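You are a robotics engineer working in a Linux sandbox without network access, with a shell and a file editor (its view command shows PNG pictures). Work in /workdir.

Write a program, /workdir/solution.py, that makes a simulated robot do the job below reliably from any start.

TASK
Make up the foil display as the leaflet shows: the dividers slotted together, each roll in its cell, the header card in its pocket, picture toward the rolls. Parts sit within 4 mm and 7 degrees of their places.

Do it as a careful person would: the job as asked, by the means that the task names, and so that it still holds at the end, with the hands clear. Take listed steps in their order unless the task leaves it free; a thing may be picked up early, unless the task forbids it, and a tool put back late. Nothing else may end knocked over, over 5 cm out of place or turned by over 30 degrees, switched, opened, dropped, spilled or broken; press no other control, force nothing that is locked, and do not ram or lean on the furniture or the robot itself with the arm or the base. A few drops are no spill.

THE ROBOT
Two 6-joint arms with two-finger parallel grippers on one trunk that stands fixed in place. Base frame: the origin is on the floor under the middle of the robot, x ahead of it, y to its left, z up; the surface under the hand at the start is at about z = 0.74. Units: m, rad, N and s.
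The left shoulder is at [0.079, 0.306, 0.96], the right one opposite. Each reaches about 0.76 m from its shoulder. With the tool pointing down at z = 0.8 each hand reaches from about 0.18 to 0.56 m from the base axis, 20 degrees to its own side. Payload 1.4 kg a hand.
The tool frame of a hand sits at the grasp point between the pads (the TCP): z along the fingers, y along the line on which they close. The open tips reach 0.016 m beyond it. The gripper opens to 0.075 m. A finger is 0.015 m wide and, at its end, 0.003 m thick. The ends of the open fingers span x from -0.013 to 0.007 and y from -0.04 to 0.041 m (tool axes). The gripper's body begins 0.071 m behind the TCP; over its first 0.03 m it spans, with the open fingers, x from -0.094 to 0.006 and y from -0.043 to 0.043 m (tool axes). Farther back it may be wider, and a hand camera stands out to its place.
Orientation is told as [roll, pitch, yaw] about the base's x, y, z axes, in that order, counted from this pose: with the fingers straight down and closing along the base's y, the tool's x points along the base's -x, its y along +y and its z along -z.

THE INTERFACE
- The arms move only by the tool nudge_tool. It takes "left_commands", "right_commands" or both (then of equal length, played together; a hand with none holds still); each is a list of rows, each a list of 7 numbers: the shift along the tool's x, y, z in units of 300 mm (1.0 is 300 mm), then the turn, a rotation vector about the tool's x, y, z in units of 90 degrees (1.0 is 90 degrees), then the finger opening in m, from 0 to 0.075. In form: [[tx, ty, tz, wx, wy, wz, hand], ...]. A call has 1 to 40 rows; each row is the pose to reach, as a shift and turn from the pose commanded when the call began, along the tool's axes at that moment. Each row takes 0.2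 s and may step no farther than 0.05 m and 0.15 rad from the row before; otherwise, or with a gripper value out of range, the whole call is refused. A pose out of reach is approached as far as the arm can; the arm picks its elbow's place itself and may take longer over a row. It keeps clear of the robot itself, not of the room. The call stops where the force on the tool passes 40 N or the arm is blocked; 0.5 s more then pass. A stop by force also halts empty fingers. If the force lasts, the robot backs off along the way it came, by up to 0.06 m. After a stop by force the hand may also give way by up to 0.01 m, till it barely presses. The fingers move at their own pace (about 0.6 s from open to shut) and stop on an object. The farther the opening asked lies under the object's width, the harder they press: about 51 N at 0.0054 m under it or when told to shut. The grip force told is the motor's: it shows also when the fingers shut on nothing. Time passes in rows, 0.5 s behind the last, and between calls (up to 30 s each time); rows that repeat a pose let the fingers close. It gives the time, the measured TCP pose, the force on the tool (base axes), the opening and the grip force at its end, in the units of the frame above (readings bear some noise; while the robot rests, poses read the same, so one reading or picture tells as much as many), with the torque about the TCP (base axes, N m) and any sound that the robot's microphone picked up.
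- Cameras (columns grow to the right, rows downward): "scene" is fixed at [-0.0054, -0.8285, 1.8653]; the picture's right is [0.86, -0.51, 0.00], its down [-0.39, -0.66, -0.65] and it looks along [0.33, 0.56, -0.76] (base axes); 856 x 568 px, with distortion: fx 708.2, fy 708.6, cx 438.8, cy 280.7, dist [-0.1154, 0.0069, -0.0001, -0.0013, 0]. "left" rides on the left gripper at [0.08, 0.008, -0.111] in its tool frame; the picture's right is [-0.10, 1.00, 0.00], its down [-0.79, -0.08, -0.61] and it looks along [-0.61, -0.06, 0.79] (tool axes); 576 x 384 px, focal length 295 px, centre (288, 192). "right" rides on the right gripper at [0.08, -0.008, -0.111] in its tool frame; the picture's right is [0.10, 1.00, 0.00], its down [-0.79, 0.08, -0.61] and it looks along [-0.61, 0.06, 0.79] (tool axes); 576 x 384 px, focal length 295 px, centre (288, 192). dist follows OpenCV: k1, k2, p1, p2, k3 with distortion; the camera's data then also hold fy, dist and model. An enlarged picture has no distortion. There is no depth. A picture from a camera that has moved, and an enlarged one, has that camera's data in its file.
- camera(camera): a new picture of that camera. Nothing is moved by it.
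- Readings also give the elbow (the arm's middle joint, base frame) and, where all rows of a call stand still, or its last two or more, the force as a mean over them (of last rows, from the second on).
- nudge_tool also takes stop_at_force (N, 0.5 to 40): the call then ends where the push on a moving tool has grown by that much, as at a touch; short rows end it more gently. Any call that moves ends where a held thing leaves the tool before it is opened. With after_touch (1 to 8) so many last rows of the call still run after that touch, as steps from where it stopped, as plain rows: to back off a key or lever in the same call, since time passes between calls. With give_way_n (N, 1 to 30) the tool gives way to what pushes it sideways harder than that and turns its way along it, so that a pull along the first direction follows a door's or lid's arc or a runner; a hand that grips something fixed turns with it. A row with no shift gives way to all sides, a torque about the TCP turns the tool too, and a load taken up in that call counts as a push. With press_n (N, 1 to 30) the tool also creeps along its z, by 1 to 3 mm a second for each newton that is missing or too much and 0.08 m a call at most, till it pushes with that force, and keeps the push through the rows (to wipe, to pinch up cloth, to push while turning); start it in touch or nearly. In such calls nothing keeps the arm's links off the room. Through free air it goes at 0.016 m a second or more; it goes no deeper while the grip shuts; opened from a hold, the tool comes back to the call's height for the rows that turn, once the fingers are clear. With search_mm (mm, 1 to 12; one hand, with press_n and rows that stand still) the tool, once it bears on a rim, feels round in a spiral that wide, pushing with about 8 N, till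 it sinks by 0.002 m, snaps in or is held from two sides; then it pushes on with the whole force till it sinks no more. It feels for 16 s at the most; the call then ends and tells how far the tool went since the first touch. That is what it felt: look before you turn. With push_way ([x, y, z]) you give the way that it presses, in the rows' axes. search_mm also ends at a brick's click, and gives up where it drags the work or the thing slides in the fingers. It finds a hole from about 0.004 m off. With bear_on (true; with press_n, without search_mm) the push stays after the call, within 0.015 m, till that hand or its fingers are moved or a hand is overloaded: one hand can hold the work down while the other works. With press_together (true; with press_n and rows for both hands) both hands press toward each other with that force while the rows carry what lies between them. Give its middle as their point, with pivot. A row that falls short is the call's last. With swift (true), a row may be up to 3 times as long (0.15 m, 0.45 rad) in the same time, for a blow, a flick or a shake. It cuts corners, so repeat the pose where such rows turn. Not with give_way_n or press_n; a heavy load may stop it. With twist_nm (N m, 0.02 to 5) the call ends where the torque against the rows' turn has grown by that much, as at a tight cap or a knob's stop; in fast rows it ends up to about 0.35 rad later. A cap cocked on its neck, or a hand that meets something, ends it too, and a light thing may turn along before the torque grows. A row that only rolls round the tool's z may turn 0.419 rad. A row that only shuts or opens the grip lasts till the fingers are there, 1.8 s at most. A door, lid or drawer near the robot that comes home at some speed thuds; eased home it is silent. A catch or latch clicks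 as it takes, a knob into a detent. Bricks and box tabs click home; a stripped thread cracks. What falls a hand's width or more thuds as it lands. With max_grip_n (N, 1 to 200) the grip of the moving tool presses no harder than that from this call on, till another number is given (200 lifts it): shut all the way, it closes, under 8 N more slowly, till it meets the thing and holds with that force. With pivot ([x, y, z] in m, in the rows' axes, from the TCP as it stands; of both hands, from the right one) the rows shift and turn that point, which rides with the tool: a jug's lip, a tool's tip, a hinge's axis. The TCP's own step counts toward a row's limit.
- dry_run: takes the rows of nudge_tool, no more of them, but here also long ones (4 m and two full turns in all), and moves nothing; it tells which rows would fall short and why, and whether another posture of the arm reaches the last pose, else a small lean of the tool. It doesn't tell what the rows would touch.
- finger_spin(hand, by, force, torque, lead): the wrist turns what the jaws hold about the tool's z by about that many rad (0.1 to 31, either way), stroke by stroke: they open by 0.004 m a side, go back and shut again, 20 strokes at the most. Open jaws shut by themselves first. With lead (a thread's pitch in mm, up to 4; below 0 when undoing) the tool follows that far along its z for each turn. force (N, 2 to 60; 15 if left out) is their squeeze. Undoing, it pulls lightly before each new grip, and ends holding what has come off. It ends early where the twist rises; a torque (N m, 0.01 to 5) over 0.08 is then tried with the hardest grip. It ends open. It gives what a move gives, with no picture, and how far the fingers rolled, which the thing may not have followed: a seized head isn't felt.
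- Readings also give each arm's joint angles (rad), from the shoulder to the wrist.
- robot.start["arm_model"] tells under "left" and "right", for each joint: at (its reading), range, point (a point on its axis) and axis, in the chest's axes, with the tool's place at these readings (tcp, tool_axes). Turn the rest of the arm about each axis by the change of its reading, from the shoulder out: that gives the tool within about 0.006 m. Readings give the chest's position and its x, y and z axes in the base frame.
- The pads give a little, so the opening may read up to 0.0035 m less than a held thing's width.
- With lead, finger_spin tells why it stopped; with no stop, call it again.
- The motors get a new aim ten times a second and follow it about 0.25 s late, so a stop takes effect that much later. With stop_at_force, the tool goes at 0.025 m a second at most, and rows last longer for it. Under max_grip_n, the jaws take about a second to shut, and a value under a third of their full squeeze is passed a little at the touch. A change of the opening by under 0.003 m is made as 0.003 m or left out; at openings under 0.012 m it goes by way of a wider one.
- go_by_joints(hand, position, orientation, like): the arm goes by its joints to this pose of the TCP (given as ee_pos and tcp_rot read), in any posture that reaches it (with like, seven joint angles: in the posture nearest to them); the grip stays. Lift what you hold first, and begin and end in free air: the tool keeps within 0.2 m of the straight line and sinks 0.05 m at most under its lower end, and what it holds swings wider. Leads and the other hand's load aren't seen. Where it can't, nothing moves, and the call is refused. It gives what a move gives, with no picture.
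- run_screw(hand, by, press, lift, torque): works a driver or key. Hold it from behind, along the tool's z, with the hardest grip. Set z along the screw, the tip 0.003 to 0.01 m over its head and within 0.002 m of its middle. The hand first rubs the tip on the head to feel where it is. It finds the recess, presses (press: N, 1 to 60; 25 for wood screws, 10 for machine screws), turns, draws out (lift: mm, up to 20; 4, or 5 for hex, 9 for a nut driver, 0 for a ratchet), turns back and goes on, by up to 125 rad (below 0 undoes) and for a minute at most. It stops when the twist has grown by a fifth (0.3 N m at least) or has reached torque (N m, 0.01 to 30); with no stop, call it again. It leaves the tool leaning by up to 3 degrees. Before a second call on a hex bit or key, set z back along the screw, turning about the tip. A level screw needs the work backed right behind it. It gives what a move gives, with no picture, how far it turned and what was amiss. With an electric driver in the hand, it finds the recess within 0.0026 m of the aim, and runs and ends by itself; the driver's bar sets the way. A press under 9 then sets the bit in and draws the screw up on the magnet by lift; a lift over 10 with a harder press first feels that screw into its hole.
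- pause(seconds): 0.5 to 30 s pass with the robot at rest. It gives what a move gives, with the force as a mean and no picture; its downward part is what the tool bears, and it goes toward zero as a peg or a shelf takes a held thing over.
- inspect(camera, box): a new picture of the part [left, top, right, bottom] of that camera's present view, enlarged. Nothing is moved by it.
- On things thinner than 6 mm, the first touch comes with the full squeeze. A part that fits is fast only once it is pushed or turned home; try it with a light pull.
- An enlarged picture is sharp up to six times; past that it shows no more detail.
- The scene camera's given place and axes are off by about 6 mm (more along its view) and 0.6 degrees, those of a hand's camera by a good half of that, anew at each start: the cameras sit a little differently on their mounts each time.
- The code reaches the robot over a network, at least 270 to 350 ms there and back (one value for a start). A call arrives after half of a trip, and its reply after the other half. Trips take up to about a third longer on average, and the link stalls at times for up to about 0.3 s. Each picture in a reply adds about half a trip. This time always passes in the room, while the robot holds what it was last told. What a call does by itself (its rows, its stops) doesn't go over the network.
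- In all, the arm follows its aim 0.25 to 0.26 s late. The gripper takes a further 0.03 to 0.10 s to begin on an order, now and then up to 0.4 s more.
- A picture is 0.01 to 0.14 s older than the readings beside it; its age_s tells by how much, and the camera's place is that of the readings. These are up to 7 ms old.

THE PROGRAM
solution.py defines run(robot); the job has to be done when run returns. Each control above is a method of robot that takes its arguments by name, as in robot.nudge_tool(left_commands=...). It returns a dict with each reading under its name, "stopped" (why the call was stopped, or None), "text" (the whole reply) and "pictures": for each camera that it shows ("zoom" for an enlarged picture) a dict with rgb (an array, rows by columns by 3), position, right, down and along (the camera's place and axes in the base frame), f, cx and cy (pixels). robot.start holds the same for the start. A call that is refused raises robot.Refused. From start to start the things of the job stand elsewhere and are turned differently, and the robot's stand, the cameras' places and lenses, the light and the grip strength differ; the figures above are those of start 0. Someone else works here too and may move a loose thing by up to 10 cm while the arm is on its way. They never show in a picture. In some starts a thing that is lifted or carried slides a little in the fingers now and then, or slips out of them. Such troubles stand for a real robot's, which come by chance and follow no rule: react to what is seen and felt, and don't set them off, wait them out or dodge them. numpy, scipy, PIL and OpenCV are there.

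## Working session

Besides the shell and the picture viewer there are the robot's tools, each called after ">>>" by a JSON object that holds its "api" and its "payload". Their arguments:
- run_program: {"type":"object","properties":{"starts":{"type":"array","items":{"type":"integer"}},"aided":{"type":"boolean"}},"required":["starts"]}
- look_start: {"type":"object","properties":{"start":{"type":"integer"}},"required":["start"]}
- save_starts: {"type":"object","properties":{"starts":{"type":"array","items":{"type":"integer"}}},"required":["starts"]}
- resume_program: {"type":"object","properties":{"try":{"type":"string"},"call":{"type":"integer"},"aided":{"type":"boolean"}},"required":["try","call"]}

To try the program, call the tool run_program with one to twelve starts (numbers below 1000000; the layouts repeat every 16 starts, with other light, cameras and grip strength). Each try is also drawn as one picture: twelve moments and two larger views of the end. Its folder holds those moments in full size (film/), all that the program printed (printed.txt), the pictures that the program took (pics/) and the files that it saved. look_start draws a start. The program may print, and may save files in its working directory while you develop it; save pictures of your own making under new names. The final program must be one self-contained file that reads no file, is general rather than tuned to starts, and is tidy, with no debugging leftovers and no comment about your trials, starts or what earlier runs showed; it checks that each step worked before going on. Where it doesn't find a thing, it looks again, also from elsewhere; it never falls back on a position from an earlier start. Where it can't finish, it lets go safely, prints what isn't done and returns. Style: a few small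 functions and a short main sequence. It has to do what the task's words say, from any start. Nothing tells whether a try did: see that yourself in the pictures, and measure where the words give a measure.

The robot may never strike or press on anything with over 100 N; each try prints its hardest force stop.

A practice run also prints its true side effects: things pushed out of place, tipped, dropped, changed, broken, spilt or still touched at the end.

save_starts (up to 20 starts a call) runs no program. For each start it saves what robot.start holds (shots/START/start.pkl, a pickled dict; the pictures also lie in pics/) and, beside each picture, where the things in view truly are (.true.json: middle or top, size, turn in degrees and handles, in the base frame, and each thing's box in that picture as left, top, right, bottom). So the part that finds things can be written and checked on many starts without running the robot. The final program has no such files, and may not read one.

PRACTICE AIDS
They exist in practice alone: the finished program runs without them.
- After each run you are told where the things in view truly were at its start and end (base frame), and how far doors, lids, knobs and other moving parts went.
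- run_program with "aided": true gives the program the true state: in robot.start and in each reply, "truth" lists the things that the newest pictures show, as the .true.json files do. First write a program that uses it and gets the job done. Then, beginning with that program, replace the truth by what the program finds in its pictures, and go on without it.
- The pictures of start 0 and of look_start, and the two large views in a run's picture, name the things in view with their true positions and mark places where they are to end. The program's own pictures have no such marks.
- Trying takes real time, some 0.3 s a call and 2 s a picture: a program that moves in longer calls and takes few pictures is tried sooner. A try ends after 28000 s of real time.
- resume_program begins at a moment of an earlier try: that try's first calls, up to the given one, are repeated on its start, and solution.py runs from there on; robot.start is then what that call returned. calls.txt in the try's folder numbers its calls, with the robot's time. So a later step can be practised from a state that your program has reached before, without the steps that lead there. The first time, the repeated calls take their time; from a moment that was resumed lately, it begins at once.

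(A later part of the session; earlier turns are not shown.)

```bash
cd /workdir && cat src/c_search.py src/d_arm.py src/e_bench.py
```

```text
def plan_view(view, area, height, grain):
    """The picture laid out on a level plane: the plane's points, their features and what is in sight."""
    xs, ys = np.arange(*area[:2], grain), np.arange(*area[2:], grain)
    points = np.stack(np.meshgrid(xs, ys, [height], indexing="ij"), -1)[:, :, 0]
    pixels = view.pixels(apply(inv(view.camera), points))
    return points, sample(view.features, pixels)[..., :3], sample(view.free, pixels) > 0.99


def balance(view):
    """What the light and the camera add to the log colours, judged by the mat."""
    log = view.features[::4, ::4, :3][view.free[::4, ::4] > 0]
    mat = log[(np.abs(log[:, 1] - log[:, 0] - 0.25) < 0.22) & (np.abs(log[:, 2] - log[:, 1] + 0.2) < 0.25)]
    return np.median(mat, axis=0) - LOOKS[0, 0, :3] if len(mat) else np.zeros(3)


def unlikeness(log, looks):
    """How far log colours are from a paint's; brightness counts for little."""
    gap = log - looks[..., :3]
    grey = gap.mean(-1, keepdims=True)
    return norm(gap - 0.85 * grey, axis=-1)


def search(view, group, area, headings):
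    """The pose within area (x0, x1, y0, y1) at which the group's colours best match the picture."""
    points, log, in_sight = plan_view(view, np.add(area, [-150, 150, -150, 150]), TABLE + 20, 4)
    wanted = np.union1d(range(4), [body.paint[0] for body, _ in group])
    gaps = unlikeness(log[:, :, None, None] - balance(view), LOOKS[wanted]).min(3)
    votes = np.where(gaps.min(2) < 0.35, wanted[gaps.argmin(2)], -1)
    maps = {paint: np.float32(np.where(in_sight, votes == paint, 0.3)) for paint in wanted}
    patch = points[:75, :75] - points[37, 37] * [1, 1, 0]

    def best_at(heading, x, y):
        scene = [(body, pose(x, y, TABLE, heading) @ at) for body, at in group]
        rays = apply(inv(view.camera), patch + [x, y, 0]).reshape(-1, 3)
        paints = render(view.camera, rays, scene)[1].reshape(75, 75)
        around = cv2.dilate(np.uint8(paints > 0), np.ones((9, 9))) > 0
        masks = {paint: np.float32(around & (paints == paint)) for paint in np.intersect1d(paints[around], wanted)}
        scores = [cv2.matchTemplate(maps[paint], mask / mask.sum(), cv2.TM_CCORR) for paint, mask in masks.items()]
        score = np.average(scores, 0, [np.sqrt(mask.sum()) for mask in masks.values()])
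        row, column = np.unravel_index(score.argmax(), score.shape)
        return score.max(), heading, *points[row + 37, column + 37, :2]

    score, heading, x, y = max(best_at(heading, np.mean(area[:2]), np.mean(area[2:])) for heading in headings)
    for step in (8, 3):
        score, heading, x, y = max(best_at(heading + turn, x, y) for turn in (-step, 0, step))
    return pose(x, y, TABLE, heading), score


def spot_rolls(view, area):
    """For each colour, how well the likeliest roll top within area matches, and that roll's pose."""
    points, log, in_sight = plan_view(view, area, TABLE + 64, 2)
    log, radius = log - balance(view), 2 * np.hypot(*np.mgrid[-9:10, -9:10])

    def around(image, inner, outer):
        ring = np.float32((radius >= inner) & (radius <= outer))
        return cv2.filter2D(np.float32(image), -1, ring / ring.sum())

    face, grey = around(log, 12.5, 16), np.log(np.exp(log).mean(2) + 20)
    rough = np.sqrt(np.abs(around(grey ** 2, 12.5, 16) - around(grey, 12.5, 16) ** 2))
    core = np.minimum(around(log[..., 0], 7.5, 9.5) - around(log[..., 0], 0, 5), 0.9)
    gaps = unlikeness(face[:, :, None], LOOKS[-9:, 0])
    scores = (core - 3 * rough)[..., None] - gaps
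    scores *= (gaps == gaps.min(2, keepdims=True)) & (around(in_sight, 0, 18) > 0.99)[..., None]
    scores, points = scores.reshape(-1, 9), points.reshape(-1, 3)
    return [(scores[best, colour], pose(*points[best, :2], TABLE)) for colour, best in enumerate(scores.argmax(0))]


def stray_colour(view, part, scene):
    """For each pixel, how much more it looks like the part than like what is known to be there."""
    pixels = np.stack(np.meshgrid(np.arange(1.5, 576, 4), np.arange(1.5, 384, 4)), -1)
    known = np.array([render(view.camera, rays, scene)[1] for rays in view.rays(pixels)])
    gaps = unlikeness(sample(view.features, pixels)[:, :, None, None, :3] - balance(view), LOOKS).min(3)
    rival = gaps[..., 0]
    for paint in np.unique(known):
        near = cv2.dilate(np.uint8(known == paint), np.ones((5, 5))) > 0
        rival = np.where(near, np.minimum(rival, gaps[..., paint]), rival)
    own = gaps[..., part.paint[:1] if part.is_round else part.paint].min(2)
    lead = np.clip((np.minimum(rival, 0.6) - own) / 0.12, -1.0 * (known == 0), 1)
    return cv2.resize(np.float32(lead), (576, 384)) * view.free


def stray_spots(view, colour):
    """The places on the table, best first, where a patch of stray colour shows."""
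    rays = view.rays(np.stack(np.meshgrid(np.arange(576), np.arange(384)), -1)) @ view.camera[:3, :3].T
    spots = view.camera[:3, 3] + rays * (TABLE + 25 - view.camera[2, 3]) / np.minimum(rays[..., 2:], -0.1)
    on_table = (np.abs(spots[..., :2] - [490, -40]) < [260, 480]).all(2)
    patch = np.maximum(colour, 0)
    score = (cv2.blur(patch, (21, 21)) - 1.2 * cv2.blur(patch, (121, 121))) * on_table
    for _ in range(2):
        best = spots.reshape(-1, 3)[score.argmax()]
        if score.max() > 0.25:
            yield best
        score = score * (norm(spots - best, axis=2) > 80)


def covered(view, colour, points):
    """For each cloud of points, about how much stray colour its outline takes in, less the other colour."""
    pixels = view.pixels(apply(inv(view.camera), points))
    spread = pixels - pixels.mean(1, keepdims=True)
    return sample(colour, pixels).mean(1) * np.linalg.det(spread.transpose(0, 2, 1) @ spread) ** 0.35


def stray_poses(views, colours, part, spot):
    """Poses near the spot at which the part's bulk fills the stray colour in all of the views."""
    random = np.random.default_rng(0)
    bulk = random.uniform(part.corners[0], part.corners[-1], (200, 3)) - part.middle
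    bulk = bulk[norm(bulk[:, :2], axis=1) < part.high[0, 0]] if part.is_round else bulk
    places, turns = spot + random.normal(0, 22, (4000, 3)), Rotation.random(4000, random_state=0)
    for spread in 12 * 0.75 ** np.arange(9):
        points = bulk @ turns.as_matrix().transpose(0, 2, 1) + places[:, None]
        score = sum(covered(view, colour, points) for view, colour in zip(views, colours))
        sunk = np.maximum(TABLE - 2 - points[..., 2].min(1), 0)
        best = np.argsort(0.05 * sunk * np.abs(score) - score)[:60]
        poses = [rigid(turns[index].as_matrix(), places[index]) @ pose(*-part.middle) for index in best[::15]]
        places = places[best.repeat(25)] + random.normal(0, spread, (1500, 3))
        turns = Rotation.from_rotvec(random.normal(0, 2 * spread, (1500, 3)), degrees=True) * turns[best.repeat(25)]
    return poses

# ---------------------------------------------------------------- arms

UPPER_ARM, FOREARM, ELBOW_BEND = 264.0, np.hypot(245, 60), bearing([245, 60])
JOINT_RANGE = np.degrees([[-2.583, -1.536, 0.241, -1.536, 0.035, -2.059],
                          [3.019, 2.059, 3.054, 1.536, 3.107, 2.059]])
BACKLASH = 0.15
TRAVEL = TABLE + 200
FINGERTIPS = np.array([[4.5, -39, 15.5], [4.5, 39, 15.5]])


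def tool_at(side, joints):
    swing, shoulder, elbow, pitch, lean, roll = joints
    return (pose(60, 300 * side, 960, yaw=-side * swing) @ pose(20, pitch=shoulder)
            @ pose(0, 0, UPPER_ARM, pitch=elbow - 90) @ pose(245, 0, 60, pitch=pitch - 90)
            @ pose(0, 0, -74, roll=side * (lean - 90)) @ pose(yaw=side * roll) @ hand_pose(-44, 0, -166.3))


def joints_for(side, tool):
    """The joint angles for a tool pose, and the span from shoulder to wrist that it takes."""
    wrist = apply(tool, [-44, 0, -166.3]) - [60, 300 * side, 960]
    turned = pose(yaw=-bearing(wrist)) @ tool
    lean, pitch = np.degrees(np.arcsin(turned[1, 2])), bearing([-turned[2, 2], turned[0, 2]])
    roll = bearing((inv(pose(pitch=-pitch, roll=lean)) @ turned @ DOWN)[:, 0])
    out = norm(wrist[:2]) - 20 - 74 * np.sin(np.radians(pitch))
    up = wrist[2] + 74 * np.cos(np.radians(pitch))
    span = np.hypot(out, up)
    bend = np.arccos(min(1, (span ** 2 - UPPER_ARM ** 2 - FOREARM ** 2) / (2 * UPPER_ARM * FOREARM)))
    shoulder = bearing([up, out]) - bearing([UPPER_ARM + FOREARM * np.cos(bend), FOREARM * np.sin(bend)])
    elbow = np.degrees(bend) + ELBOW_BEND
    joints = [-side * bearing(wrist), shoulder, elbow, 180 - pitch - shoulder - elbow, 90 + side * lean, side * roll]
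    return np.array(joints), span


def body_room(side, tool):
    """How far the camera, the wrist and the fingers keep from the robot's own platform, pole and shoulder."""
    points = apply(tool, [[80, 0, -111], [-44, 0, -166], [0, -35, 0], [0, 35, 0]])
    platform = norm(np.maximum(points[:, ::2] - [160, 830], 0), axis=1) - 50
    pole = norm(points[:, :2] - [-75, 0], axis=1) - [125, 170, 150, 150]
    shoulder = norm(points[:, :2] - [60, 300 * side], axis=1) - [95, 95, 125, 125]
    return np.min([platform, pole, shoulder])


def hand_hulls(opening):
    """Convex pieces of the hand in the tool frame: fingers, body, wrist and camera."""
    hulls = [corners(-96, 8, -45, 45, -103, -69), corners(-78, -10, -34, 34, -200, -100),
             corners(-150, -10, -36, 36, -200, -132), corners(66, 94, -22, 22, -127, -97)]
    for side in (-1, 1):
        slices = [corners(back, 9, side * (opening / 2 - 1.5), side * (opening / 2 + thick), z, z)
                  for back, thick, z in ((-10, 4.5, 17), (-42, 15, -20), (-96, 34, -52), (-96, 34, -71))]
        hulls += [np.vstack(pair) for pair in zip(slices, slices[1:])]
    return hulls


def camera_pose(picture):
    axes = np.c_[picture["right"], picture["down"], picture["along"]]
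    return rigid(Rotation.from_matrix(axes).as_matrix(), 1000 * np.array(picture["position"]))


class Arm:
    """One arm. Its pose is the true one as far as the errors of its joint readings are known."""

    def __init__(self, robot, name):
        self.robot, self.name, self.side = robot, name, 1 if name == "left" else -1
        self.partner, self.slack, self.joints, self.opening = None, 0.0, None, 75.0
        self.set_offsets(np.zeros(6))
        self.read(robot.start)
        self.command = self.reading
        picture = robot.start["pictures"][name]
        self.mount = inv(self.reading) @ camera_pose(picture)
        self.focal, self.centre = picture["f"], np.array([picture["cx"], picture["cy"]])

    def set_offsets(self, offsets):
        """Takes the joints' errors as known; they turn the tool, but hardly shift it, in front of the shoulder."""
        front = joints_for(self.side, hand_pose(340, 300 * self.side, 970))[0]
        shift = (tool_at(self.side, front) - tool_at(self.side, front + offsets))[:3, 3]
        self.offsets, self.stand = offsets, pose(*shift + [-4.5, 3 * self.side, 0])

    def read(self, reply):
        turn = Rotation.from_euler("xyz", reply[self.name + "_tcp_rot"]).as_matrix()
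        self.reading = rigid(turn, 1000 * np.array(reply[self.name + "_ee_pos"])) @ DOWN
        self.width = 1000 * reply[self.name + "_opening"]
        joints = joints_for(self.side, self.reading)[0]
        if self.joints is not None:
            self.slack = np.clip(self.slack + self.joints[0] - joints[0], -BACKLASH, BACKLASH)
        self.joints = joints

    @property
    def angles(self):
        return self.joints + self.slack * np.eye(6)[0]

    def pose_at(self, angles):
        return self.stand @ tool_at(self.side, angles + self.offsets)

    def angles_for(self, goal):
        joints, span = joints_for(self.side, inv(self.stand) @ goal)
        return joints - self.offsets, span

    @property
    def pose(self):
        return self.pose_at(self.angles)

    @property
    def aim(self):
        """Where the tool was last told to be."""
        return self.pose_at(joints_for(self.side, self.command)[0])

    def reaches(self, goal, span=503):
        """Whether the goal takes less than that span; a shorter one also asks for more to spare elsewhere."""
        (angles, needed), spare = self.angles_for(goal), (515 - span) / 4
        in_range = all(angles > JOINT_RANGE[0] + spare) and all(angles < JOINT_RANGE[1] - spare)
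        return needed < span and in_range and body_room(self.side, goal) > 2 * spare

    def azimuth(self, point):
        return bearing(np.subtract(point[:2], [60, 300 * self.side]))

    def command_for(self, goal):
        return tool_at(self.side, self.angles_for(goal)[0])

    def rows(self, goals):
        steps = [step_between(self.command, self.command_for(goal)) / np.repeat([300, 90], 3) for goal in goals]
        return {self.name + "_commands": [step.tolist() + [self.opening / 1000] for step in steps]}

    def has_room(self, goals):
        return "would meet" not in self.robot.dry_run(**self.rows(goals))["text"]

    def follow(self, goals, **options):
        """Runs through tool poses, one a row; gives the robot's report if it did not get through."""
        for first in range(0, len(goals), 40):
            reply = self.robot.nudge_tool(**self.rows(goals[first:first + 40]), **options)
            self.read(reply)
            if reply["stopped"] or "out of reach" in reply["text"]:
                self.command = self.reading
                if "left the tool" in reply["text"]:
                    raise Trouble(f"something slipped from the {self.name} hand")
                return reply["text"]
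            self.command = self.command_for(goals[:first + 40][-1])
        return ""

    def move(self, *stops, pace=30, **options):
        """Goes along straight lines through the stops, at pace mm a row, and comes to rest."""
        goals = [self.aim]
        for stop in stops:
            start, step = goals[-1], step_between(goals[-1], stop)
            count = int(max(norm(step[:3]) / pace, norm(step[3:]) / min(pace / 2, 6)) + 0.999)
            goals += [between(start, stop, (row + 1) / count) for row in range(count)]
        return self.follow(goals[1:] + goals[-1:] * (4 if pace > 10 else 1), **options)

    def lifted(self, tool, height):
        """The tool pose raised to that height, or as near to it as the arm reaches."""
        poses = (pose(z=lift) @ tool for lift in np.arange(height - tool[2, 3], 0, -5))
        return next((raised for raised in poses if self.reaches(raised, 508)), tool)

    def travel(self, goal, height=TRAVEL):
        """Rises to height, crosses and comes down on the goal. An empty hand that is in the way draws back."""
        via, over = self.lifted(self.aim, height), self.lifted(goal, height)
        for _ in range(5):
            report = self.move(via, over, goal)
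            miss = step_between(self.pose, goal)
            if "stopped in" not in report and norm(miss[:3]) < (15 if report else 25) and norm(miss[3:]) < 6:
                return
            if "other arm" in report and self.partner.opening:
                self.partner.move(pose(0, -60 * self.side, 25) @ self.partner.aim)
                via = self.lifted(self.aim, height)
            elif "robot's body" in report:
                via = pose(70) @ self.aim
            elif "out of reach" in report:
                via = self.pose_at((self.angles + self.angles_for(over)[0]) / 2)
            elif report:
                break
            else:
                via = over = goal
        raise Trouble(f"the {self.name} hand is held up")

    def park(self):
        home = hand_pose(270, 320 * self.side, TRAVEL + 50, tilt=15)
        if norm(step_between(self.pose, home)) > 20:
            self.travel(home)

    def shift(self, *stops, pace=4, **options):
        """Goes slowly through the stops, allowing for how far the tool now trails its aim."""
        lag = step_between(self.pose, self.aim)
        lag = from_step(lag * 18 / max(18, norm(lag[:3])))
        self.move(*[stop @ lag for stop in stops], pace=pace, **options)

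    def grip(self, opening, **options):
        self.opening = float(opening)
        self.follow([self.aim] * 2, **options)

    def holds(self, thing):
        least, most = (30, 67) if thing.is_round else (0.6, 6)
        return self.opening == 0 and least < self.width < most

    def hulls(self, tool=None, opening=None):
        tool = self.pose if tool is None else tool
        return [apply(tool, hull) for hull in hand_hulls(self.width if opening is None else opening)]

    def vantage(self, target, distance, yaw, tilt, lowest=TRAVEL):
        """A tool pose whose camera sees the target clear of the fingers, from that far or as reach allows."""
        inward = self.azimuth(target) - yaw
        turns = [share * inward for share in (0, 0.12, 0.25, 0.5, 1)] + [inward + side for side in (-30, 30, -50, 50)]
        for turn, more in itertools.product(turns, sorted(range(-12, 44, 4), key=abs)):
            tool = hand_pose(0, 0, 0, yaw + turn, tilt + more)
            lens, sight = tool[:3, :3] @ self.mount[:3, 3], tool[:3, :3] @ [-0.33, 0, 0.94]
            tool[:3, 3] = target - lens - sight * max(distance, (target[2] - lens[2] - lowest) / sight[2])
            if self.reaches(tool):
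                return tool
        raise Trouble(f"the {self.name} camera cannot get to see the place")


# ---------------------------------------------------------------- the bench

class Bench:
    """The arms and all that is known of the things on the table."""

    def __init__(self, robot):
        self.robot = robot
        self.left, self.right = Arm(robot, "left"), Arm(robot, "right")
        self.left.partner, self.right.partner = self.right, self.left
        self.box, self.rest, self.card = make_box(), make_rest(), make_card()
        self.dividers = [make_divider(f"divider {index + 1}", index < 2) for index in range(4)]
        self.rolls = [make_roll(colour) for colour in COLOURS]
        for index, part in enumerate(self.dividers + [self.card]):
            part.holder, part.place = self.rest, pose(45 * index - 90, 0, 6, yaw=-90)
        self.homes = {}

    def things(self):
        """Every thing whose pose is known."""
        every = [self.box, self.rest, self.card] + self.dividers + self.rolls
        return [thing for thing in every if getattr(thing.holder or thing, "place", True) is not None]

    def group(self, base):
        """A base with the parts that stand in it, each with its place."""
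        parts = self.dividers + self.rolls + [self.card]
        return [(base, np.eye(4))] + [(part, part.place) for part in parts if part.holder is base]

    def scene(self, *without):
        return [(thing, thing.pose) for thing in self.things() if thing not in without]

    def look(self, arm, points=None, window=None):
        """A picture by that arm's camera, enlarged on the points or on a window of pixels."""
        camera = arm.pose @ arm.mount
        if points is not None:
            seen = apply(inv(camera), points)
            pixels = arm.focal * seen[:, :2] / np.maximum(seen[:, 2:], 1) + arm.centre
            low = np.clip(pixels.min(0) - 15, 0, [480, 320])
            window = np.r_[low, np.clip(pixels.max(0) + 15, low + [96, 64], [576, 384])]
        if window is None:
            picture = self.robot.camera(camera=arm.name)["pictures"][arm.name]
        else:
            picture = self.robot.inspect(camera=arm.name, box=[int(edge) for edge in window])["pictures"]["zoom"]
        return View(picture, camera, self.left.hulls() + self.right.hulls())


def split_scene(bench, base, where, rolls):
    """A thing with its dividers and these rolls, and all the other things, as they would lie with it at where."""
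    group = [(body, place) for body, place in bench.group(base) if body in [base] + bench.dividers + rolls]
    others = [] if base.place is None else bench.scene(*dict(group))
    return group, [(body, where @ inv(base.pose) @ at) for body, at in others]


def match(bench, view, base, guess, doubt, **options):
    """Fits a thing to a view. Rolls have play, and serve only for a first fit of the box that they fill."""
    filling = bench.rolls * all(roll.holder is base for roll in bench.rolls)
    group, others = split_scene(bench, base, guess, filling)
    where, share = fit([view], group, guess, doubt, others, **options)
    if filling:
        group, others = split_scene(bench, base, where, [])
        where = fit_edges([view], group, where, levelled(where), (6, 6, 2.5, 0.6, 0.6, 1.5), others, (7, 4, 3))[0]
    return where, share


def sight(bench, view, thing, guess, doubt):
    """Where the view shows a thing that should be near the guess."""
    where, share = match(bench, view, thing, guess, doubt)
    if share < 0.5:
        raise Trouble(f"the {thing.name} is not where it was")
    return where


def hunt(bench, arm, base):
    """Searches the table for the box or the rest, from one place after another."""
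    across = 0 if base is bench.box else 250
    places = [(x, y + across) for x, y in ((480, 0), (390, 0), (560, 0), (450, 110), (450, -110))]
    arm.opening = 75
    for x, y in places if base.place is None else [base.pose[:2, 3]] + places:
        target = np.array([x, y, TABLE + 20])
        arm.travel(arm.vantage(target, 440, arm.azimuth(target), 15))
        view = bench.look(arm)
        guess, score = search(view, bench.group(base), (270, 700, across - 200, across + 200), range(-64, 65, 8))
        if score > 0.45:
            where, share = max((match(bench, view, base, start, (12, 12, 15, 4, 4, 5), enough=0.8)
                                for start in (guess, guess @ pose(yaw=-90 * np.sign(bearing(guess[:, 0]))))),
                               key=lambda result: result[1])
            if share > 0.55:
                return base.put(where)
    raise Trouble(f"the {base.name} is not to be seen")


def find_fingertips(views, mount):
    """The rays to the two open fingertips, which are what stays dark in all of the views."""
    grey, rays = np.max([view.rgb.mean(2) for view in views], 0), []
    for centre in views[0].pixels(apply(inv(mount), FINGERTIPS)):
        grid = centre + np.stack(np.meshgrid(*[np.arange(-40, 40, 0.25)] * 2), -1)
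        patch = np.uint8(np.minimum(sample(grey, grid), np.percentile(grey, 30)))
        labels = cv2.connectedComponents(cv2.threshold(patch, 0, 1, cv2.THRESH_BINARY_INV | cv2.THRESH_OTSU)[1])[1]
        rows, columns = np.nonzero(labels == np.bincount(labels[labels > 0]).argmax())
        apex = grid[rows, columns][rows < rows.min() + 12].mean(0)
        rays.append(views[0].rays(apex))
    return np.array(rays)


def solve_offsets(bench, sightings, mounts, fingertips):
    """Sets the joint offsets, camera mounts and box pose that best explain the sightings; gives the worst miss."""
    first = bench.box.pose

    def misses(values):
        bench.box.put(pose(*(first[:2, 3] + 50 * values[:2]), TABLE, bearing(first[:, 0]) + 10 * values[2]))
        rows = []
        for arm, own in zip(mounts, values[3:].reshape(-1, 12)):
            arm.set_offsets(own[:6] * [1, 1, 1.2, 4, 3, 3])
            arm.mount = mounts[arm] @ from_step(own[6:] * [3, 3, 5, 0.35, 0.35, 0.35])
            if arm in fingertips:
                seen = apply(inv(arm.mount), FINGERTIPS)
                rows.append((seen / seen[:, 2:] - fingertips[arm]).ravel() / 0.002)
        for arm, angles, seen in sightings:
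            where = arm.pose_at(angles) @ arm.mount @ seen
            rows.append(step_between(bench.box.pose, where) / [1, 1, 1, 0.3, 0.3, 0.3])
        return np.concatenate([values] + rows)

    values = least_squares(misses, np.zeros(3 + 12 * len(mounts)), ftol=1e-3).x
    return np.abs(misses(values)[len(values):]).max()


def calibrate(bench):
    """Learns where the hands truly are by looking at the box from many postures."""
    mounts = {arm: arm.mount for arm in (bench.right, bench.left)}
    for _ in range(3):
        sightings, fingertips = [], {}
        for arm in mounts:
            arm.partner.park()
            hunt(bench, arm, bench.box)
            views = []
            for turn, tilt, distance in ((0, 25, 420), (45, 20, 360), (40, 5, 330), (0, 40, 420), (0, 5, 330),
                                         (-50, 5, 330), (-35, 25, 380)):
                target = bench.box.pose[:3, 3] + [0, 0, 20]
                arm.travel(arm.vantage(target, distance, arm.azimuth(target) + turn * arm.side, tilt))
                views.append(bench.look(arm, window=(144, 0, 432, 192)))
                where, share = fit(views[-1:], bench.group(bench.box), bench.box.pose, (12, 12, 12, 3, 3, 3),
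                                   enough=0.8, tries=16)
                if share > 0.65:
                    sightings.append((arm, arm.angles, inv(views[-1].camera) @ where))
                    solve_offsets(bench, sightings, mounts, fingertips)
            fingertips[arm] = find_fingertips(views, mounts[arm])
        enough = all(sum(sighting[0] is arm for sighting in sightings) >= 4 for arm in mounts)
        if enough and solve_offsets(bench, sightings, mounts, fingertips) < 5:
            return
    raise Trouble("the hands could not be calibrated")
```

```bash
cd /workdir && cat src/f_plan.py
```

```text
def look_around(bench, near):
    """Views of the table from one place after another, the nearest first."""
    places = ((400, -200), (540, -150), (540, -330), (330, -330), (330, -80), (580, 0), (450, -450), (380, 130), (500, 270))
    for x, y in sorted(places, key=lambda place: norm(np.subtract(place, near))):
        yield view_of(bench, np.array([x, y, TABLE + 64]), 380)


def view_of(bench, target, distance, turn=0):
    """A view of the target by the hand on whose side it lies, steep where the robot's stand would hide it."""
    arm = bench.left if target[1] > 40 else bench.right
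    arm.partner.park()
    arm.opening = 75
    arm.travel(arm.vantage(target, distance, arm.azimuth(target) + turn, min(10 + abs(turn) / 3, target[0] / 4 - 70)))
    return bench.look(arm)


def survey(bench):
    """Finds the rolls that stand on the table."""
    best = {roll: 0.15 for roll in bench.rolls if roll.holder is None}
    for roll in best:
        roll.put(None)
    for view in itertools.islice(look_around(bench, (430, -220)), 7):
        for roll, (score, where) in zip(bench.rolls, spot_rolls(view, (230, 800, -520, 160))):
            if score > best.get(roll, np.inf):
                best[roll] = score
                roll.put(where)
        if min(best.values(), default=1) > 0.45:
            return


def seek(bench, part, near):
    """Finds a part however it lies: first by its colour, then by its edges as seen from two sides."""
    part.put(None)
    tried = []
    for view in look_around(bench, near):
        for spot in stray_spots(view, stray_colour(view, part, bench.scene())):
            if all(norm(spot - old) > 50 for old in tried):
                tried.append(spot)
                views = [view_of(bench, spot, 300, turn) for turn in (-40, 40)]
                colours = [stray_colour(view, part, bench.scene()) for view in views]
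                where, share = max((fit(views, [(part, pose(*-part.middle))], guess @ pose(*part.middle),
                                        (5, 5, 5, 8, 8, 8), bench.scene(), tries=4)
                                    for guess in stray_poses(views, colours, part, spot)), key=lambda result: result[1])
                say('seek', part.name, spot, '%.2f' % share, where[:3, 3], where[:3, 2] * 10, truth(part.name.split()[0]))
                if share > 0.5:
                    return part.put(where @ pose(*-part.middle))


def find(bench, arm, base, turns=(0,)):
    """Takes new looks at the box or the rest, near where it is thought to be; gives them in one frame."""
    target, views = base.pose[:3, 3] + [0, 0, 20], []
    arm.opening = 75
    for turn in turns:
        arm.travel(arm.vantage(target, 380, arm.azimuth(target) + turn, 20))
        views.append(bench.look(arm, apply(base.pose, 1.5 * base.corners)))
        where = sight(bench, views[-1], base, base.pose, (12, 12, 5, 1.5, 1.5, 6))
        if len(views) == 1:
            base.put(levelled(where))
        views[-1].camera = base.pose @ inv(where) @ views[-1].camera
    return views


# ---------------------------------------------------------------- planning

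ROLL_OPENING, ROLL_GRIP, CARD_GRIP, SLOT_PLAY = 54, 37, 95, 7


def fingers_at(x, y, z, yaw=0, tilt=20):
    """The tool pose that has its fingertips at this point."""
    return hand_pose(x, y, z, yaw, tilt) @ pose(z=-16)


class Job:
    """How a part goes into the box.

    seat is its pose in the box and grip the tool's pose on the part. The other poses count from
    the seat: the part is first looked at in entry, is steered to within play of start, and then
    goes through the stages, after each of which it has to be seen within leeway of its way.
    """

    def __init__(self, part, arm, seat, grip, entry, start, play, stages, leeway):
        self.part, self.arm, self.seat, self.grip = part, arm, seat, grip
        self.entry, self.start, self.play, self.stages = entry, start, play, stages
        self.leeway, self.is_done = leeway, False

    def can_seat(self, box, span=503):
        steps = (np.eye(4), pose(z=13) @ self.entry)
        return all(self.arm.reaches(box @ self.seat @ step @ self.grip, span) for step in steps)


def on_corner(corner, x, y, z, lean):
    """The pose of a flat part that leans, with its lowest corner at x, y, z."""
    return pose(x, y, z, pitch=lean * np.sign(corner)) @ pose(-corner)


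def divider_job(bench, index):
    """One corner dips in first and is drawn against the wall, so that the other end clears the far wall."""
    aside = PITCH / 2 * (-1) ** index
    seat = pose(MIDDLE + aside, 0, FLOOR, yaw=-90) if index < 2 else pose(MIDDLE, -aside, FLOOR)
    way = [on_corner(-62, x, 0, z, lean) for x, z, lean in (
        (-60.5, 35 if index < 2 else 41, 4), (-60.5, 29, 4), (-66, 28, 4), (-65.5, 22.5, 4), (-62.5, 20, 1.5))]
    stages = [way[1:], [pose(z=10)], [pose(z=-1)]]
    return Job(bench.dividers[index], bench.left, seat, fingers_at(0, 0, 18), pose(z=15) @ way[0],
               way[0], 1.1, stages, (5, 4, 3.5))


def roll_job(bench, index):
    """The roll is held by its upper half, and slides the last of the way by itself."""
    seat = pose(MIDDLE + PITCH * (1 - index // 3), PITCH * (1 - index % 3), FLOOR, yaw=45)
    return Job(bench.rolls[index], bench.right, seat, fingers_at(0, 0, ROLL_GRIP, tilt=40), pose(z=73),
               pose(z=43), 1.1, [[pose(z=30)], [pose(z=21)]], (12, 12, 6))


def card_job(bench):
    """One corner is set down behind the rolls and slid into the pocket, and is then drawn against its end."""
    way = [on_corner(61.5, *place) for place in (
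        (58, -3.7, 43, 3.5), (58, -3.7, 31, 3.5), (58, 4.5, 28.5, 3.5), (58, 1, 26, 3.5),
        (65, 1.5, 26, 3.5), (64.5, 1, 22.5, 3.5), (62.5, 0.5, 19, 1))]
    return Job(bench.card, bench.left, pose(64.8, 0, FLOOR, yaw=-90), fingers_at(0, 0, CARD_GRIP, tilt=25),
               pose(0, 12, 8) @ way[0], way[0], 1.9, [way[1:4], way[4:], [pose(z=-1)]], (6, 5.5, 3.5))


def list_jobs(bench):
    """The leaflet's steps."""
    return ([divider_job(bench, index) for index in range(4)] + [roll_job(bench, index) for index in range(9)]
            + [card_job(bench)])


def above(thing, where, grip, gap):
    """The gripping pose, raised till the fingertips are gap above the top of a thing that stands there."""
    depth = apply(where, thing.corners)[:, 2].max() - apply(where @ grip, [0, 0, 16])[2]
    return pose(z=depth + gap) @ where @ grip


def can_take(arm, thing, where, grip, span=503):
    return arm.reaches(where @ grip, span) and arm.reaches(above(thing, where, grip, 20), span)


def plan_rest(bench, job):
    """The place, along its own length, to which the rest has to be drawn for the card to be in reach."""
    for pull, tilt in sorted(itertools.product(range(0, 200, 10), (25, 20, 10, 0)), key=lambda p: p[0] - 3 * p[1]):
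        where, job.grip = levelled(bench.rest.pose) @ pose(-pull), fingers_at(0, 0, CARD_GRIP, tilt=tilt)
        on_table = apply(where, bench.rest.corners)[:, 0].min() > 225
        if on_table and can_take(job.arm, job.part, where @ job.part.place, job.grip, 490):
            return where
    raise Trouble("the header card cannot be brought within reach")


def plan_box(bench, jobs, others, turns):
    """The cheapest way for the box, past the other things, to a place at which all these jobs are in reach."""
    start = levelled(bench.box.pose)
    points = np.vstack([apply(thing.pose, thing.points[::3]) for thing in others])
    steps = [(np.array(step), norm(np.multiply(step, [1, 1, 2])))
             for step in itertools.product((-10, 0, 10), (-10, 0, 10), turns)]
    queue, ways = [(0, (0, 0, 0), None)], {None: []}
    while queue:
        cost, move, last = heapq.heappop(queue)
        if move in ways:
            continue
        where = pose(*move[:2]) @ start @ pose(yaw=move[2])
        ways[move] = ways[last] + [where]
        outside = np.abs(apply(inv(where), points)[:, :2]) - bench.box.corners[-1, :2]
        room = (norm(np.maximum(outside, 0), axis=1) + np.minimum(outside.max(1), 0)).min()
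        if room > 15 and all(job.can_seat(where, 488) for job in reversed(jobs)):
            return ways[move]
        if where[0, 3] > 345 and -20 <= move[2] <= 60 and cost < 700:
            for step, length in steps:
                heapq.heappush(queue, (cost + length * (1 + np.exp((15 - room) / 5)), tuple(move + step), move))
    raise Trouble("the box cannot be brought within reach")


def hand_points(opening):
    return np.vstack([np.linspace(a, b, 7) for hull in hand_hulls(opening) for a, b in itertools.combinations(hull, 2)])


def room_for(points, things):
    """How far, up to 10 mm, the points stay from the things and the table."""
    near = [thing for thing in things if norm(thing.pose[:2, 3] - points[:, :2].mean(0)) < 280]
    return min([thing.distance(points) for thing in near] + [points[:, 2].min() - TABLE, 10])


def plan_drag(bench, jobs):
    """An empty hand, what it holds the box by (a wall, or a full box's middle roll), its grip, and its way."""
    box, sides = bench.box, [side for side in (1, -1) if bench.rolls[4 - side].holder is not bench.box]
    others = [other for other in bench.things() if box not in (other, other.holder)]
    thing, way = box if sides else bench.rolls[4], plan_box(bench, jobs, others, (-5, 0, 5) if sides else [0])
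    holds = [(-48, 64.6 * side, 16, 0) for side in sides] or [(0, 0, 52, -90), (0, 0, 52, 0)]
    places, options = [where @ inv(box.pose) @ thing.pose for where in way], []
    for arm, tilt, hold in itertools.product((bench.left, bench.right), (25, 18, 40, 10), holds):
        grip, hand = fingers_at(*hold, tilt), hand_points(22)
        reached = list(itertools.takewhile(lambda place: can_take(arm, thing, place, grip, 505), places))
        if arm.opening and len(reached) > 1:
            room = min(room_for(apply(place @ grip, hand), others) for place in reached[::3] + reached[-1:])
            options.append((room + 10 * len(reached) / len(way), arm, thing, grip, way[:len(reached)]))
    if not options:
        raise Trouble("the box is out of reach")
    return max(options, key=lambda option: option[0])[1:]


def plan_roll(bench, job):
    """Sets the job's grip, and turns the round roll's frame, so that the hand has reach and room."""
    roll, arm, box, hand = job.part, job.arm, levelled(bench.box.pose), hand_points(ROLL_OPENING)
    others, options = [thing for thing in bench.things() if thing is not roll], []
    for tilt in range(20, 56, 5):
        job.grip = fingers_at(0, 0, ROLL_GRIP, tilt=tilt)
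        at_seat = apply(box @ job.seat @ job.stages[-1][-1] @ job.grip, hand)
        room = room_for(at_seat, [thing for thing in others if thing.is_round and thing.holder is None])
        for turn in range(-70, 71, 10) if job.can_seat(box, 495) else ():
            where = pose(*roll.pose[:2, 3], TABLE, arm.azimuth(roll.pose[:, 3]) + turn)
            if can_take(arm, roll, where, job.grip, 497):
                lens = above(roll, where, job.grip, 27) @ arm.mount[:, 3]
                view = room_for(np.linspace(lens[:3], apply(where, roll.middle), 20), others)
                clear = min(room, room_for(apply(where @ job.grip, hand), others))
                merit = clear + 0.1 * view - 0.25 * tilt - 0.04 * abs(turn)
                options.append((merit, job.grip, where))
    if not options:
        raise Trouble(f"the {roll.name} is out of reach")
    _, job.grip, where = max(options, key=lambda option: option[0])
    roll.put(where)


def standing_tilt(grip):
    """The tool's tilt at which a roll, held by its sides in that grip, stands upright."""
    return (bearing(grip[2, [2, 0]]) + 90) % 180 - 90


def plan_rescue(bench, roll):
    """The arm, opening and grip with which to take a fallen roll, and the tilt at which it then stands, if any."""
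    middle, axis = apply(roll.pose, roll.middle), roll.pose[:3, 2] * np.sign(roll.pose[2, 2])
    others, options = [thing for thing in bench.things() if thing is not roll], []
    for arm, turn, tilt, along in itertools.product((bench.right, bench.left), range(-112, 113, 4),
                                                    (-35, -15, 0, 15, 30, 50), (0, 18)):
        tool = hand_pose(*middle + along * axis, arm.azimuth(middle) + turn, tilt) @ pose(z=-11)
        grip, skew = inv(roll.pose) @ tool, abs(axis @ tool[:3, 1])
        opening = ROLL_OPENING if skew < 0.036 else 75 if skew > 0.995 and not along else None
        if opening and can_take(arm, roll, roll.pose, grip, 500):
            upright = standing_tilt(grip) if opening < 75 and -44 < standing_tilt(grip) < 59 else None
            room = min(room_for(apply(tool, hand_points(opening)), others), 6)
            merit = room + 4 * (upright is not None) - 0.15 * along - 0.01 * abs(turn) - 5 * skew * (opening < 75)
            options.append((merit, arm, opening, grip, upright))
    if not options:
        raise Trouble(f"the {roll.name} lies out of reach")
    return max(options, key=lambda option: option[0])[1:]


def plan_set_down(bench, arm, roll, grip, upright):
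    """The tool pose that sets a held roll on the nearest roomy spot, upright or else lying."""
    others, hand = [thing for thing in bench.things() if thing is not roll], hand_points(75)
    tilt = upright
    if upright is None:
        tilt = (bearing(inv(grip)[[2, 0], 2]) % 180 - 90) * (abs(grip[2, 1]) < 0.5)
    options = []
    for x, y, turn in itertools.product(range(310, 500, 30), range(-400, 121, 30), range(-100, 101, 25)):
        tool = hand_pose(x, y, 0, arm.azimuth([x, y]) + turn, tilt)
        tool[2, 3] = TABLE + 2 - apply(tool @ inv(grip), roll.points)[:, 2].min()
        if all(arm.reaches(pose(z=lift) @ tool, 495) for lift in (0, 80)):
            gap = min(min(thing.distance(tool[None, :3, 3]) for thing in others), 75 if upright is not None else 130)
            options.append((gap - 0.1 * norm((tool - roll.pose)[:2, 3]) - 0.05 * abs(turn), tool))
    for _, tool in sorted(options, key=lambda option: -option[0]):
        if room_for(apply(tool, hand), others) > 3:
            return tool
    raise Trouble(f"there is no room to stand the {roll.name} up")


def push_stances(bench, base, way):
    """Openings and tool poses for a push along x on a wall at x = 0: with both fingertips, or the side of one."""
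    height, lean = (8, 0) if base is bench.rest else (22, 15)
    sideways = [(6, pose(-9, 0, height, pitch=-lean) @ fingers_at(0, 0, 0, yaw, tilt))
                for tilt in (15, 0) for yaw in (-90, 90)]
    if base is bench.rest:
        return sideways
    return [(50, fingers_at(-7, 0, 24, tilt=tilt)) for tilt in (45, 35, 25)] + sideways * int(way == 0)


def strokes(bench, base, gap):
    """The pushes that would narrow the gap, the best first: the base's new pose, the opening and the tool's stops."""
    sideways = abs(gap[1]) > 22 or gap[0] < 22 and base is bench.box
    for axis, aside in itertools.product((1, 0) if sideways else (0,), (0, -10, 10, -20, 20)):
        shift = np.copysign(max(abs(gap[axis]), 20), gap[axis]) * np.eye(2)[axis]
        turn = np.clip(gap[5], -0.35 * norm(shift), 0.35 * norm(shift))
        goal, way = base.pose @ pose(*shift, yaw=turn), bearing(shift)
        wall = pose(MIDDLE * axis, yaw=way) @ pose(-base.corners[:, axis].max(), aside - 40 * turn / norm(shift))
        for opening, stance in push_stances(bench, base, way):
            start, touch = base.pose @ wall @ pose(-15) @ stance, wall @ stance
            yield goal, opening, [pose(z=60) @ start, start, base.pose @ touch, pose(z=3) @ goal @ touch]


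def plan_push(bench, base, gap):
    """A stroke that meets nothing else, the header card least of all, and the arm for it."""
    others = [thing for thing in bench.things() if base not in (thing, thing.holder) or thing is bench.card]
    for (goal, opening, stops), arm in itertools.product(strokes(bench, base, gap), (bench.left, bench.right)):
        if all(arm.reaches(stop) for stop in stops):
            room = min(room_for(apply(stop, hand_points(opening)), others) for stop in stops[:3])
            loose = [thing for thing in others if thing.holder is not base]
            passes = room_for(apply(goal @ pose(z=10), base.points), loose) > 5
            if room > (8 if base is bench.box else 4) and passes and arm.has_room(stops):
                return arm, opening, stops, goal
    raise Trouble(f"the {base.name} cannot be pushed back")
```

```bash
cd /workdir && cat src/g_work.py src/h_job.py src/z_main.py
```

```text
# ---------------------------------------------------------------- handling

def carrying_height(thing):
    return TABLE + 150 if thing.is_round else TRAVEL


def clear_of_card(bench, thing, grip):
    """The grip, leaned away from the tall card where that stands next to the thing."""
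    if thing is not bench.dividers[3] or thing.holder is not bench.rest:
        return grip
    return pose(0, 0, 30, roll=14 * np.sign(thing.place[0, 1])) @ pose(0, 0, -30) @ grip


def grasp(bench, arm, thing, grip, opening):
    """Looks at a thing from just above, comes down on it and shuts the fingers."""
    base, approach = thing.holder or thing, clear_of_card(bench, thing, grip)
    arm.opening = opening
    arm.travel(above(thing, thing.pose, approach, 39), carrying_height(thing))
    arm.move(pose(z=-12) @ arm.aim, pace=4)
    base.put(sight(bench, bench.look(arm), base, base.pose, (7, 7, 4, 1.5, 1.5, 2)))
    arm.shift(above(thing, thing.pose, approach, 9), pace=3)
    arm.shift(thing.pose @ approach)
    if norm(step_between(arm.pose, thing.pose @ approach)[:3]) > 6:
        raise Trouble(f"the fingers do not get round the {thing.name}")
    if approach is not grip:
        arm.shift(thing.pose @ between(approach, grip, 0.85))
    arm.grip(0, max_grip_n=30)
    say('grasped', thing.name, 'w %.1f' % arm.width, step_between(thing.pose @ grip, arm.pose))
    if not arm.holds(thing):
        raise Trouble(f"the fingers missed the {thing.name}")


def let_go(arm, opening, rise=35):
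    arm.grip(opening)
    arm.move(pose(z=rise) @ arm.aim, pace=8)


def drag(bench, arm, thing, grip, way):
    """Slides the box or the rest along a way of poses, holding it by thing."""
    base, opening = thing.holder or thing, 46 if thing.is_round else 22
    arm.partner.park()
    grasp(bench, arm, thing, grip, opening)
    stops = [pose(z=1) @ where @ inv(levelled(base.pose)) @ arm.pose for where in way[2:-1:2] + way[-1:]]
    arm.shift(*stops, pace=10)
    arm.shift(stops[-1], pace=10)
    arm.move(between(arm.pose, arm.aim, 0.6))
    let_go(arm, opening)
    base.put(way[-1])
    find(bench, arm, base)


def turn_to_reach(arm, divider, grip):
    if not can_take(arm, divider, divider.pose, grip):
        divider.place = divider.place @ pose(yaw=180)


def arrange(bench, jobs):
    """Brings the rest and the box within reach for the jobs that are left."""
    left, card, coming = bench.left, jobs[-1], [job for job in jobs if not job.is_done]
    waiting = [job for job in jobs if job.part.holder is bench.rest and left.opening]
    for span in range(497, 506, 2) if len(waiting) == 5 else [506] * 5:
        if card in waiting and not can_take(left, card.part, levelled(bench.rest.pose) @ card.part.place, card.grip, span):
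            goal = plan_rest(bench, card)
            if norm((goal - bench.rest.pose)[:2, 3]) > 5:
                turn_to_reach(left, waiting[0].part, waiting[0].grip)
                drag(bench, left, waiting[0].part, waiting[0].grip, [goal @ pose(-SLOT_PLAY)])
        elif not all(job.can_seat(levelled(bench.box.pose), span) for job in coming):
            drag(bench, *plan_drag(bench, coming))
        else:
            return
    raise Trouble("the box and the rest cannot be brought within reach")


def push_back(bench, base):
    """Pushes the box or the rest till it stands near where it stood before it was drawn up."""
    for _ in range(6):
        hunt(bench, bench.left, base)
        gap = step_between(base.pose, bench.homes[base])
        say('push', base.name, gap)
        if norm(gap[:2]) < 35 and abs(gap[5]) < 22:
            return
        bench.left.park()
        arm, opening, (over, start, touch, end), goal = plan_push(bench, base, gap)
        arm.opening = opening
        arm.travel(over)
        arm.shift(pose(z=20) @ start, pace=8)
        arm.shift(start)
        arm.shift(touch, end, pace=5, stop_at_force=20)
        arm.move(over @ inv(touch) @ arm.pose, pace=8)
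        base.put(goal)
        bench.right.park()
    raise Trouble(f"the {base.name} is not back in its place")


class Watcher:
    """The idle arm, posted to see a seat from the side of the hand that works there.

    The hand that holds the tall card cannot see the box, so the card is watched from two posts.
    Each post is kept with the box's pose as it is seen from there.
    """

    def __init__(self, bench, job):
        self.bench, self.job, self.arm = bench, job, job.arm.partner
        box = levelled(bench.box.pose)
        yaw = bearing((box @ job.seat)[:, 0]) - 90 * self.arm.side
        yaw += np.clip(self.arm.azimuth(box[:, 3]) - yaw, -15, 15)
        stands = (([45, 0, 30], 65), ([10, -15, 30], 0)) if job.part is bench.card else (([0, 0, 30], 0),)
        self.posts = [[self.take_post(box, apply(box, target), yaw + turn), box] for target, turn in stands]

    def take_post(self, box, target, yaw):
        self.arm.opening, job = 75, self.job
        nearer = pose(-8, 12 * self.arm.side) @ box @ job.seat @ job.grip
        for distance, outward in ((430, 0), (430, 15), (430, 30), (470, 30)):
            post = self.arm.vantage(target, distance, yaw - outward * self.arm.side, 28)
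            self.arm.travel(post)
            if job.arm.has_room([pose(z=z) @ nearer for z in (job.entry[2, 3] + 25, -5)]):
                break
        return post

    def views(self):
        """Two views, brought into one frame by the box that both show."""
        bench, box, job, views = self.bench, self.bench.box, self.job, []
        field = np.vstack([corners(-75, 75, -70, 70, 0, 110), apply(job.seat @ job.start, job.part.corners)])
        if len(self.posts) == 1:
            views.append(bench.look(job.arm, apply(box.pose, field)))
            box.put(sight(bench, views[0], box, box.pose, (5, 5, 4, 1.5, 1.5, 1.5)))
        self.posts.reverse()
        for post in self.posts:
            if norm(step_between(self.arm.aim, post[0])) > 10:
                self.arm.travel(post[0])
            views.append(bench.look(self.arm, apply(post[1], field)))
            post[1] = sight(bench, views[-1], box, post[1], (6, 6, 5, 1.5, 1.5, 1.5))
            views[-1].camera = box.pose @ inv(post[1]) @ views[-1].camera
        return views

    def measure(self):
        """Finds how the part sits in the hand."""
        arm, part = self.job.arm, self.job.part
        if not arm.holds(part):
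            raise Trouble(f"the {part.name} is not in the hand")
        views, held, others = self.views(), [(part, part.place)], self.bench.scene(part)
        where, share = fit(views, held, arm.pose, (3, 1.5, 3, 1.5, 2, 1.5), others, enough=0.92, tries=5)
        if share < 0.65:
            wider, better = fit(views, held, arm.pose, (7, 2, 7, 2, 12, 2), others, tries=20)
            if better > share + 0.05:
                where, share = wider, better
        if part is self.bench.card:
            edge_on = min(views, key=lambda view: abs(apply(inv(part.pose), view.camera[:3, 3])[1]))
            where = fit([edge_on], held, where, (0.01, 1.5, 0.01, 3, 0.01, 3), others, enough=0.93, tries=4)[0]
        if share > 0.35:
            part.put(where @ part.place, arm)


def check_seat(bench, job, views):
    """Marks the job as done if the views show its part at home."""
    part, seat = job.part, bench.box.pose @ job.seat
    where, share = fit(views, [(part, np.eye(4))], seat, (1.5, 1.5, 6, 2, 3, 1), bench.scene(part), enough=0.7)
    say('seat', part.name, '%.2f' % share, step_between(seat, where))
    if share > 0.5:
        part.put(where, bench.box)
        job.is_done = max(miss(part, seat)) < 3.2
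    if job.is_done:
        part.place = job.seat


def miss(part, goal):
    """How far a part's foot is from where goal has it: lengthwise, sideways, above and below."""
    feet = np.outer([-62, 62], [not part.is_round, 0, 0])
    offsets = apply(inv(goal) @ part.pose, feet) - feet
    return np.r_[np.abs(offsets[:, :2]).max(0), offsets[:, 2].max(), -offsets[:, 2].min()]


def lead(bench, job, watcher, *way, pace):
    """Moves the held part through poses counted from its seat, looks, and gives its miss from the last."""
    job.arm.shift(*[bench.box.pose @ job.seat @ step @ inv(job.part.place) for step in way], pace=pace)
    watcher.measure()
    say('lead', job.part.name, '%.0f' % way[-1][2, 3], step_between(bench.box.pose @ job.seat @ way[-1], job.part.pose), 'grip', step_between(inv(job.grip), job.part.place), 'F', _STATE['reply'][job.arm.name + '_ft_force'][2])
    return miss(job.part, bench.box.pose @ job.seat @ way[-1])


def steer(bench, job, watcher, goal, play):
    """Brings the held part to the goal, always from above, so that the joints trail alike.

    Tells whether it got there without landing on something.
    """
    aim = goal
    for _ in range(7):
        lead(bench, job, watcher, pose(z=13) @ aim, aim, pace=1.5)
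        seat = bench.box.pose @ job.seat
        gaps = miss(job.part, seat @ goal)
        if gaps[2] > 12 or norm(gaps[:2]) < play and max(gaps[2:]) < 1.6 * play:
            break
        aim = between(inv(seat) @ job.part.pose, goal, 0.75 if max(gaps) < 2 else 1)
    return gaps[2] <= 12


def descend(bench, job, watcher):
    """Leads the held part down stage by stage; tells whether it got through all of them."""
    for stage in job.stages:
        gaps = lead(bench, job, watcher, *stage, pace=1.5)
        if 0 < gaps[2] - job.leeway[2] < 2:
            gaps = lead(bench, job, watcher, stage[-1], pace=1.5)
        if any(gaps[:3] > job.leeway):
            say('STUCK', gaps)
            return False
    return True


def insert(bench, job, watcher):
    for _ in range(3):
        steer(bench, job, watcher, job.entry, 3.5)
        if steer(bench, job, watcher, job.start, job.play) and descend(bench, job, watcher):
            return
        clear = bench.box.pose @ job.seat @ pose(z=15) @ job.entry @ inv(job.part.place)
        job.arm.move(pose(z=clear[2, 3] - job.arm.pose[2, 3]) @ job.arm.pose, clear, pace=6)
    raise Trouble(f"the {job.part.name} does not go in")


def stand_up(bench, roll):
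    """Takes a fallen roll and stands it on the table, or lays it where that can be done next."""
    arm, opening, grip, upright = plan_rescue(bench, roll)
    goal = plan_set_down(bench, arm, roll, grip, upright)
    say('rescue', arm.name, opening, upright, (roll.pose @ grip)[:3, 3], 'to', goal[:3, 3])
    arm.partner.park()
    grasp(bench, arm, roll, grip, opening)
    roll.put(None)
    arm.move(pose(z=40) @ arm.aim, pace=6)
    arm.travel(pose(z=40) @ goal, TABLE + 160)
    arm.shift(pose(z=15) @ goal)
    arm.shift(goal, pace=3)
    let_go(arm, opening, 70)
    roll.put(goal @ inv(grip))
    arm.park()


def stands(roll):
    return abs(roll.pose[2, 2]) > 0.97 and apply(roll.pose, roll.middle)[2] < TABLE + 40


def pick_up(bench, job):
    arm, part = job.arm, job.part
    if part.place is None:
        raise Trouble(f"the {part.name} is not to be seen")
    if part.is_round:
        for _ in range(2):
            if not stands(part):
                stand_up(bench, part)
        plan_roll(bench, job)
    elif part.holder is bench.rest and part is not bench.card:
        turn_to_reach(arm, part, job.grip)
    grasp(bench, arm, part, job.grip, 22 if part in bench.dividers else ROLL_OPENING)
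    rise = 45 if part.holder is bench.box else 25
    part.holder, part.place = arm, inv(job.grip)
    arm.move(pose(z=rise) @ arm.aim, pace=6)


def put_in(bench, job):
    arm, part = job.arm, job.part
    watcher = Watcher(bench, job)
    arm.travel(bench.box.pose @ job.seat @ pose(z=15) @ job.entry @ job.grip, carrying_height(part))
    insert(bench, job, watcher)
    let_go(arm, 43 if part.is_round else 14, 65 if part is bench.card else 35)
    part.put(None)
    check_seat(bench, job, watcher.views())


def set_down(bench, job):
    """Leaves a part that did not go in on a free spot of the table."""
    arm, part = job.arm, job.part
    goal = plan_set_down(bench, arm, part, inv(part.place), standing_tilt(inv(part.place)) if part.is_round else 20)
    arm.travel(pose(z=40) @ goal)
    arm.shift(goal, pace=3)
    let_go(arm, 75, 70)
    part.put(None)


# ---------------------------------------------------------------- the job

def take_stock(bench, job, is_thorough):
    """After a mishap: lifts the hands and finds the things anew."""
    part, near = job.part, job.arm.pose[:2, 3]
    if part.holder is job.arm and not job.arm.holds(part):
        part.put(None)
    for arm in (job.arm, job.arm.partner):
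        if part.holder is not arm:
            let_go(arm, min(arm.width + 10, 75) if arm.opening == 0 else arm.opening)
        arm.park()
    idle = job.arm.partner
    hunt(bench, idle, bench.box)
    if part.holder is job.arm:
        if not part.is_round or norm(step_between(inv(job.grip), part.place)) < 14:
            return
        idle.park()
        set_down(bench, job)
        job.arm.park()
    if part.holder is not bench.rest:
        check_seat(bench, job, find(bench, idle, bench.box, (25, -25)))
    if not part.is_round:
        idle.park()
        hunt(bench, bench.left, bench.rest)
    elif not job.is_done:
        part.put(None)
        survey(bench)
    if part.place is None or part.holder is None and is_thorough:
        seek(bench, part, near)


def complete(bench, jobs, job):
    for attempt in range(6):
        try:
            if attempt:
                take_stock(bench, job, attempt % 2 == 0)
            if not job.is_done:
                arrange(bench, jobs)
                if job.part.holder is not job.arm:
                    pick_up(bench, job)
                put_in(bench, job)
        except Trouble as trouble:
            print(f"Trying again: {trouble}.")
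            say('TROUBLE', trouble)
        if job.is_done:
            return
    raise Trouble(f"the {job.part.name} could not be put in")


def clear_up(bench, jobs):
    """Empties the hands, puts back what was drawn up and parks the arms; says what of that fails."""
    steps = [(set_down, bench, job) for job in jobs if job.part.holder is job.arm] + [(bench.right.park,)]
    steps += [(push_back, bench, base) for base in bench.homes] + [(bench.left.park,), (bench.right.park,)]
    for step, *arguments in steps:
        try:
            step(*arguments)
        except (Trouble, bench.robot.Refused) as trouble:
            print(f"Not done: {trouble}.")


def run(robot):
    bench = Bench(robot)
    jobs = list_jobs(bench)
    try:
        calibrate(bench)
        hunt(bench, bench.left, bench.rest)
        bench.homes = {base: levelled(base.pose) for base in (bench.rest, bench.box)}
        bench.left.park()
        survey(bench)
        bench.right.park()
        for job in jobs:
            say('JOB', job.part.name)
            complete(bench, jobs, job)
    except (Trouble, robot.Refused) as trouble:
        print(f"Stopped: {trouble}.")
    clear_up(bench, jobs)
    missing = [job.part.name for job in jobs if not job.is_done]
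    print(f"Not put in: {', '.join(missing)}." if missing else "The display is made up.")
```

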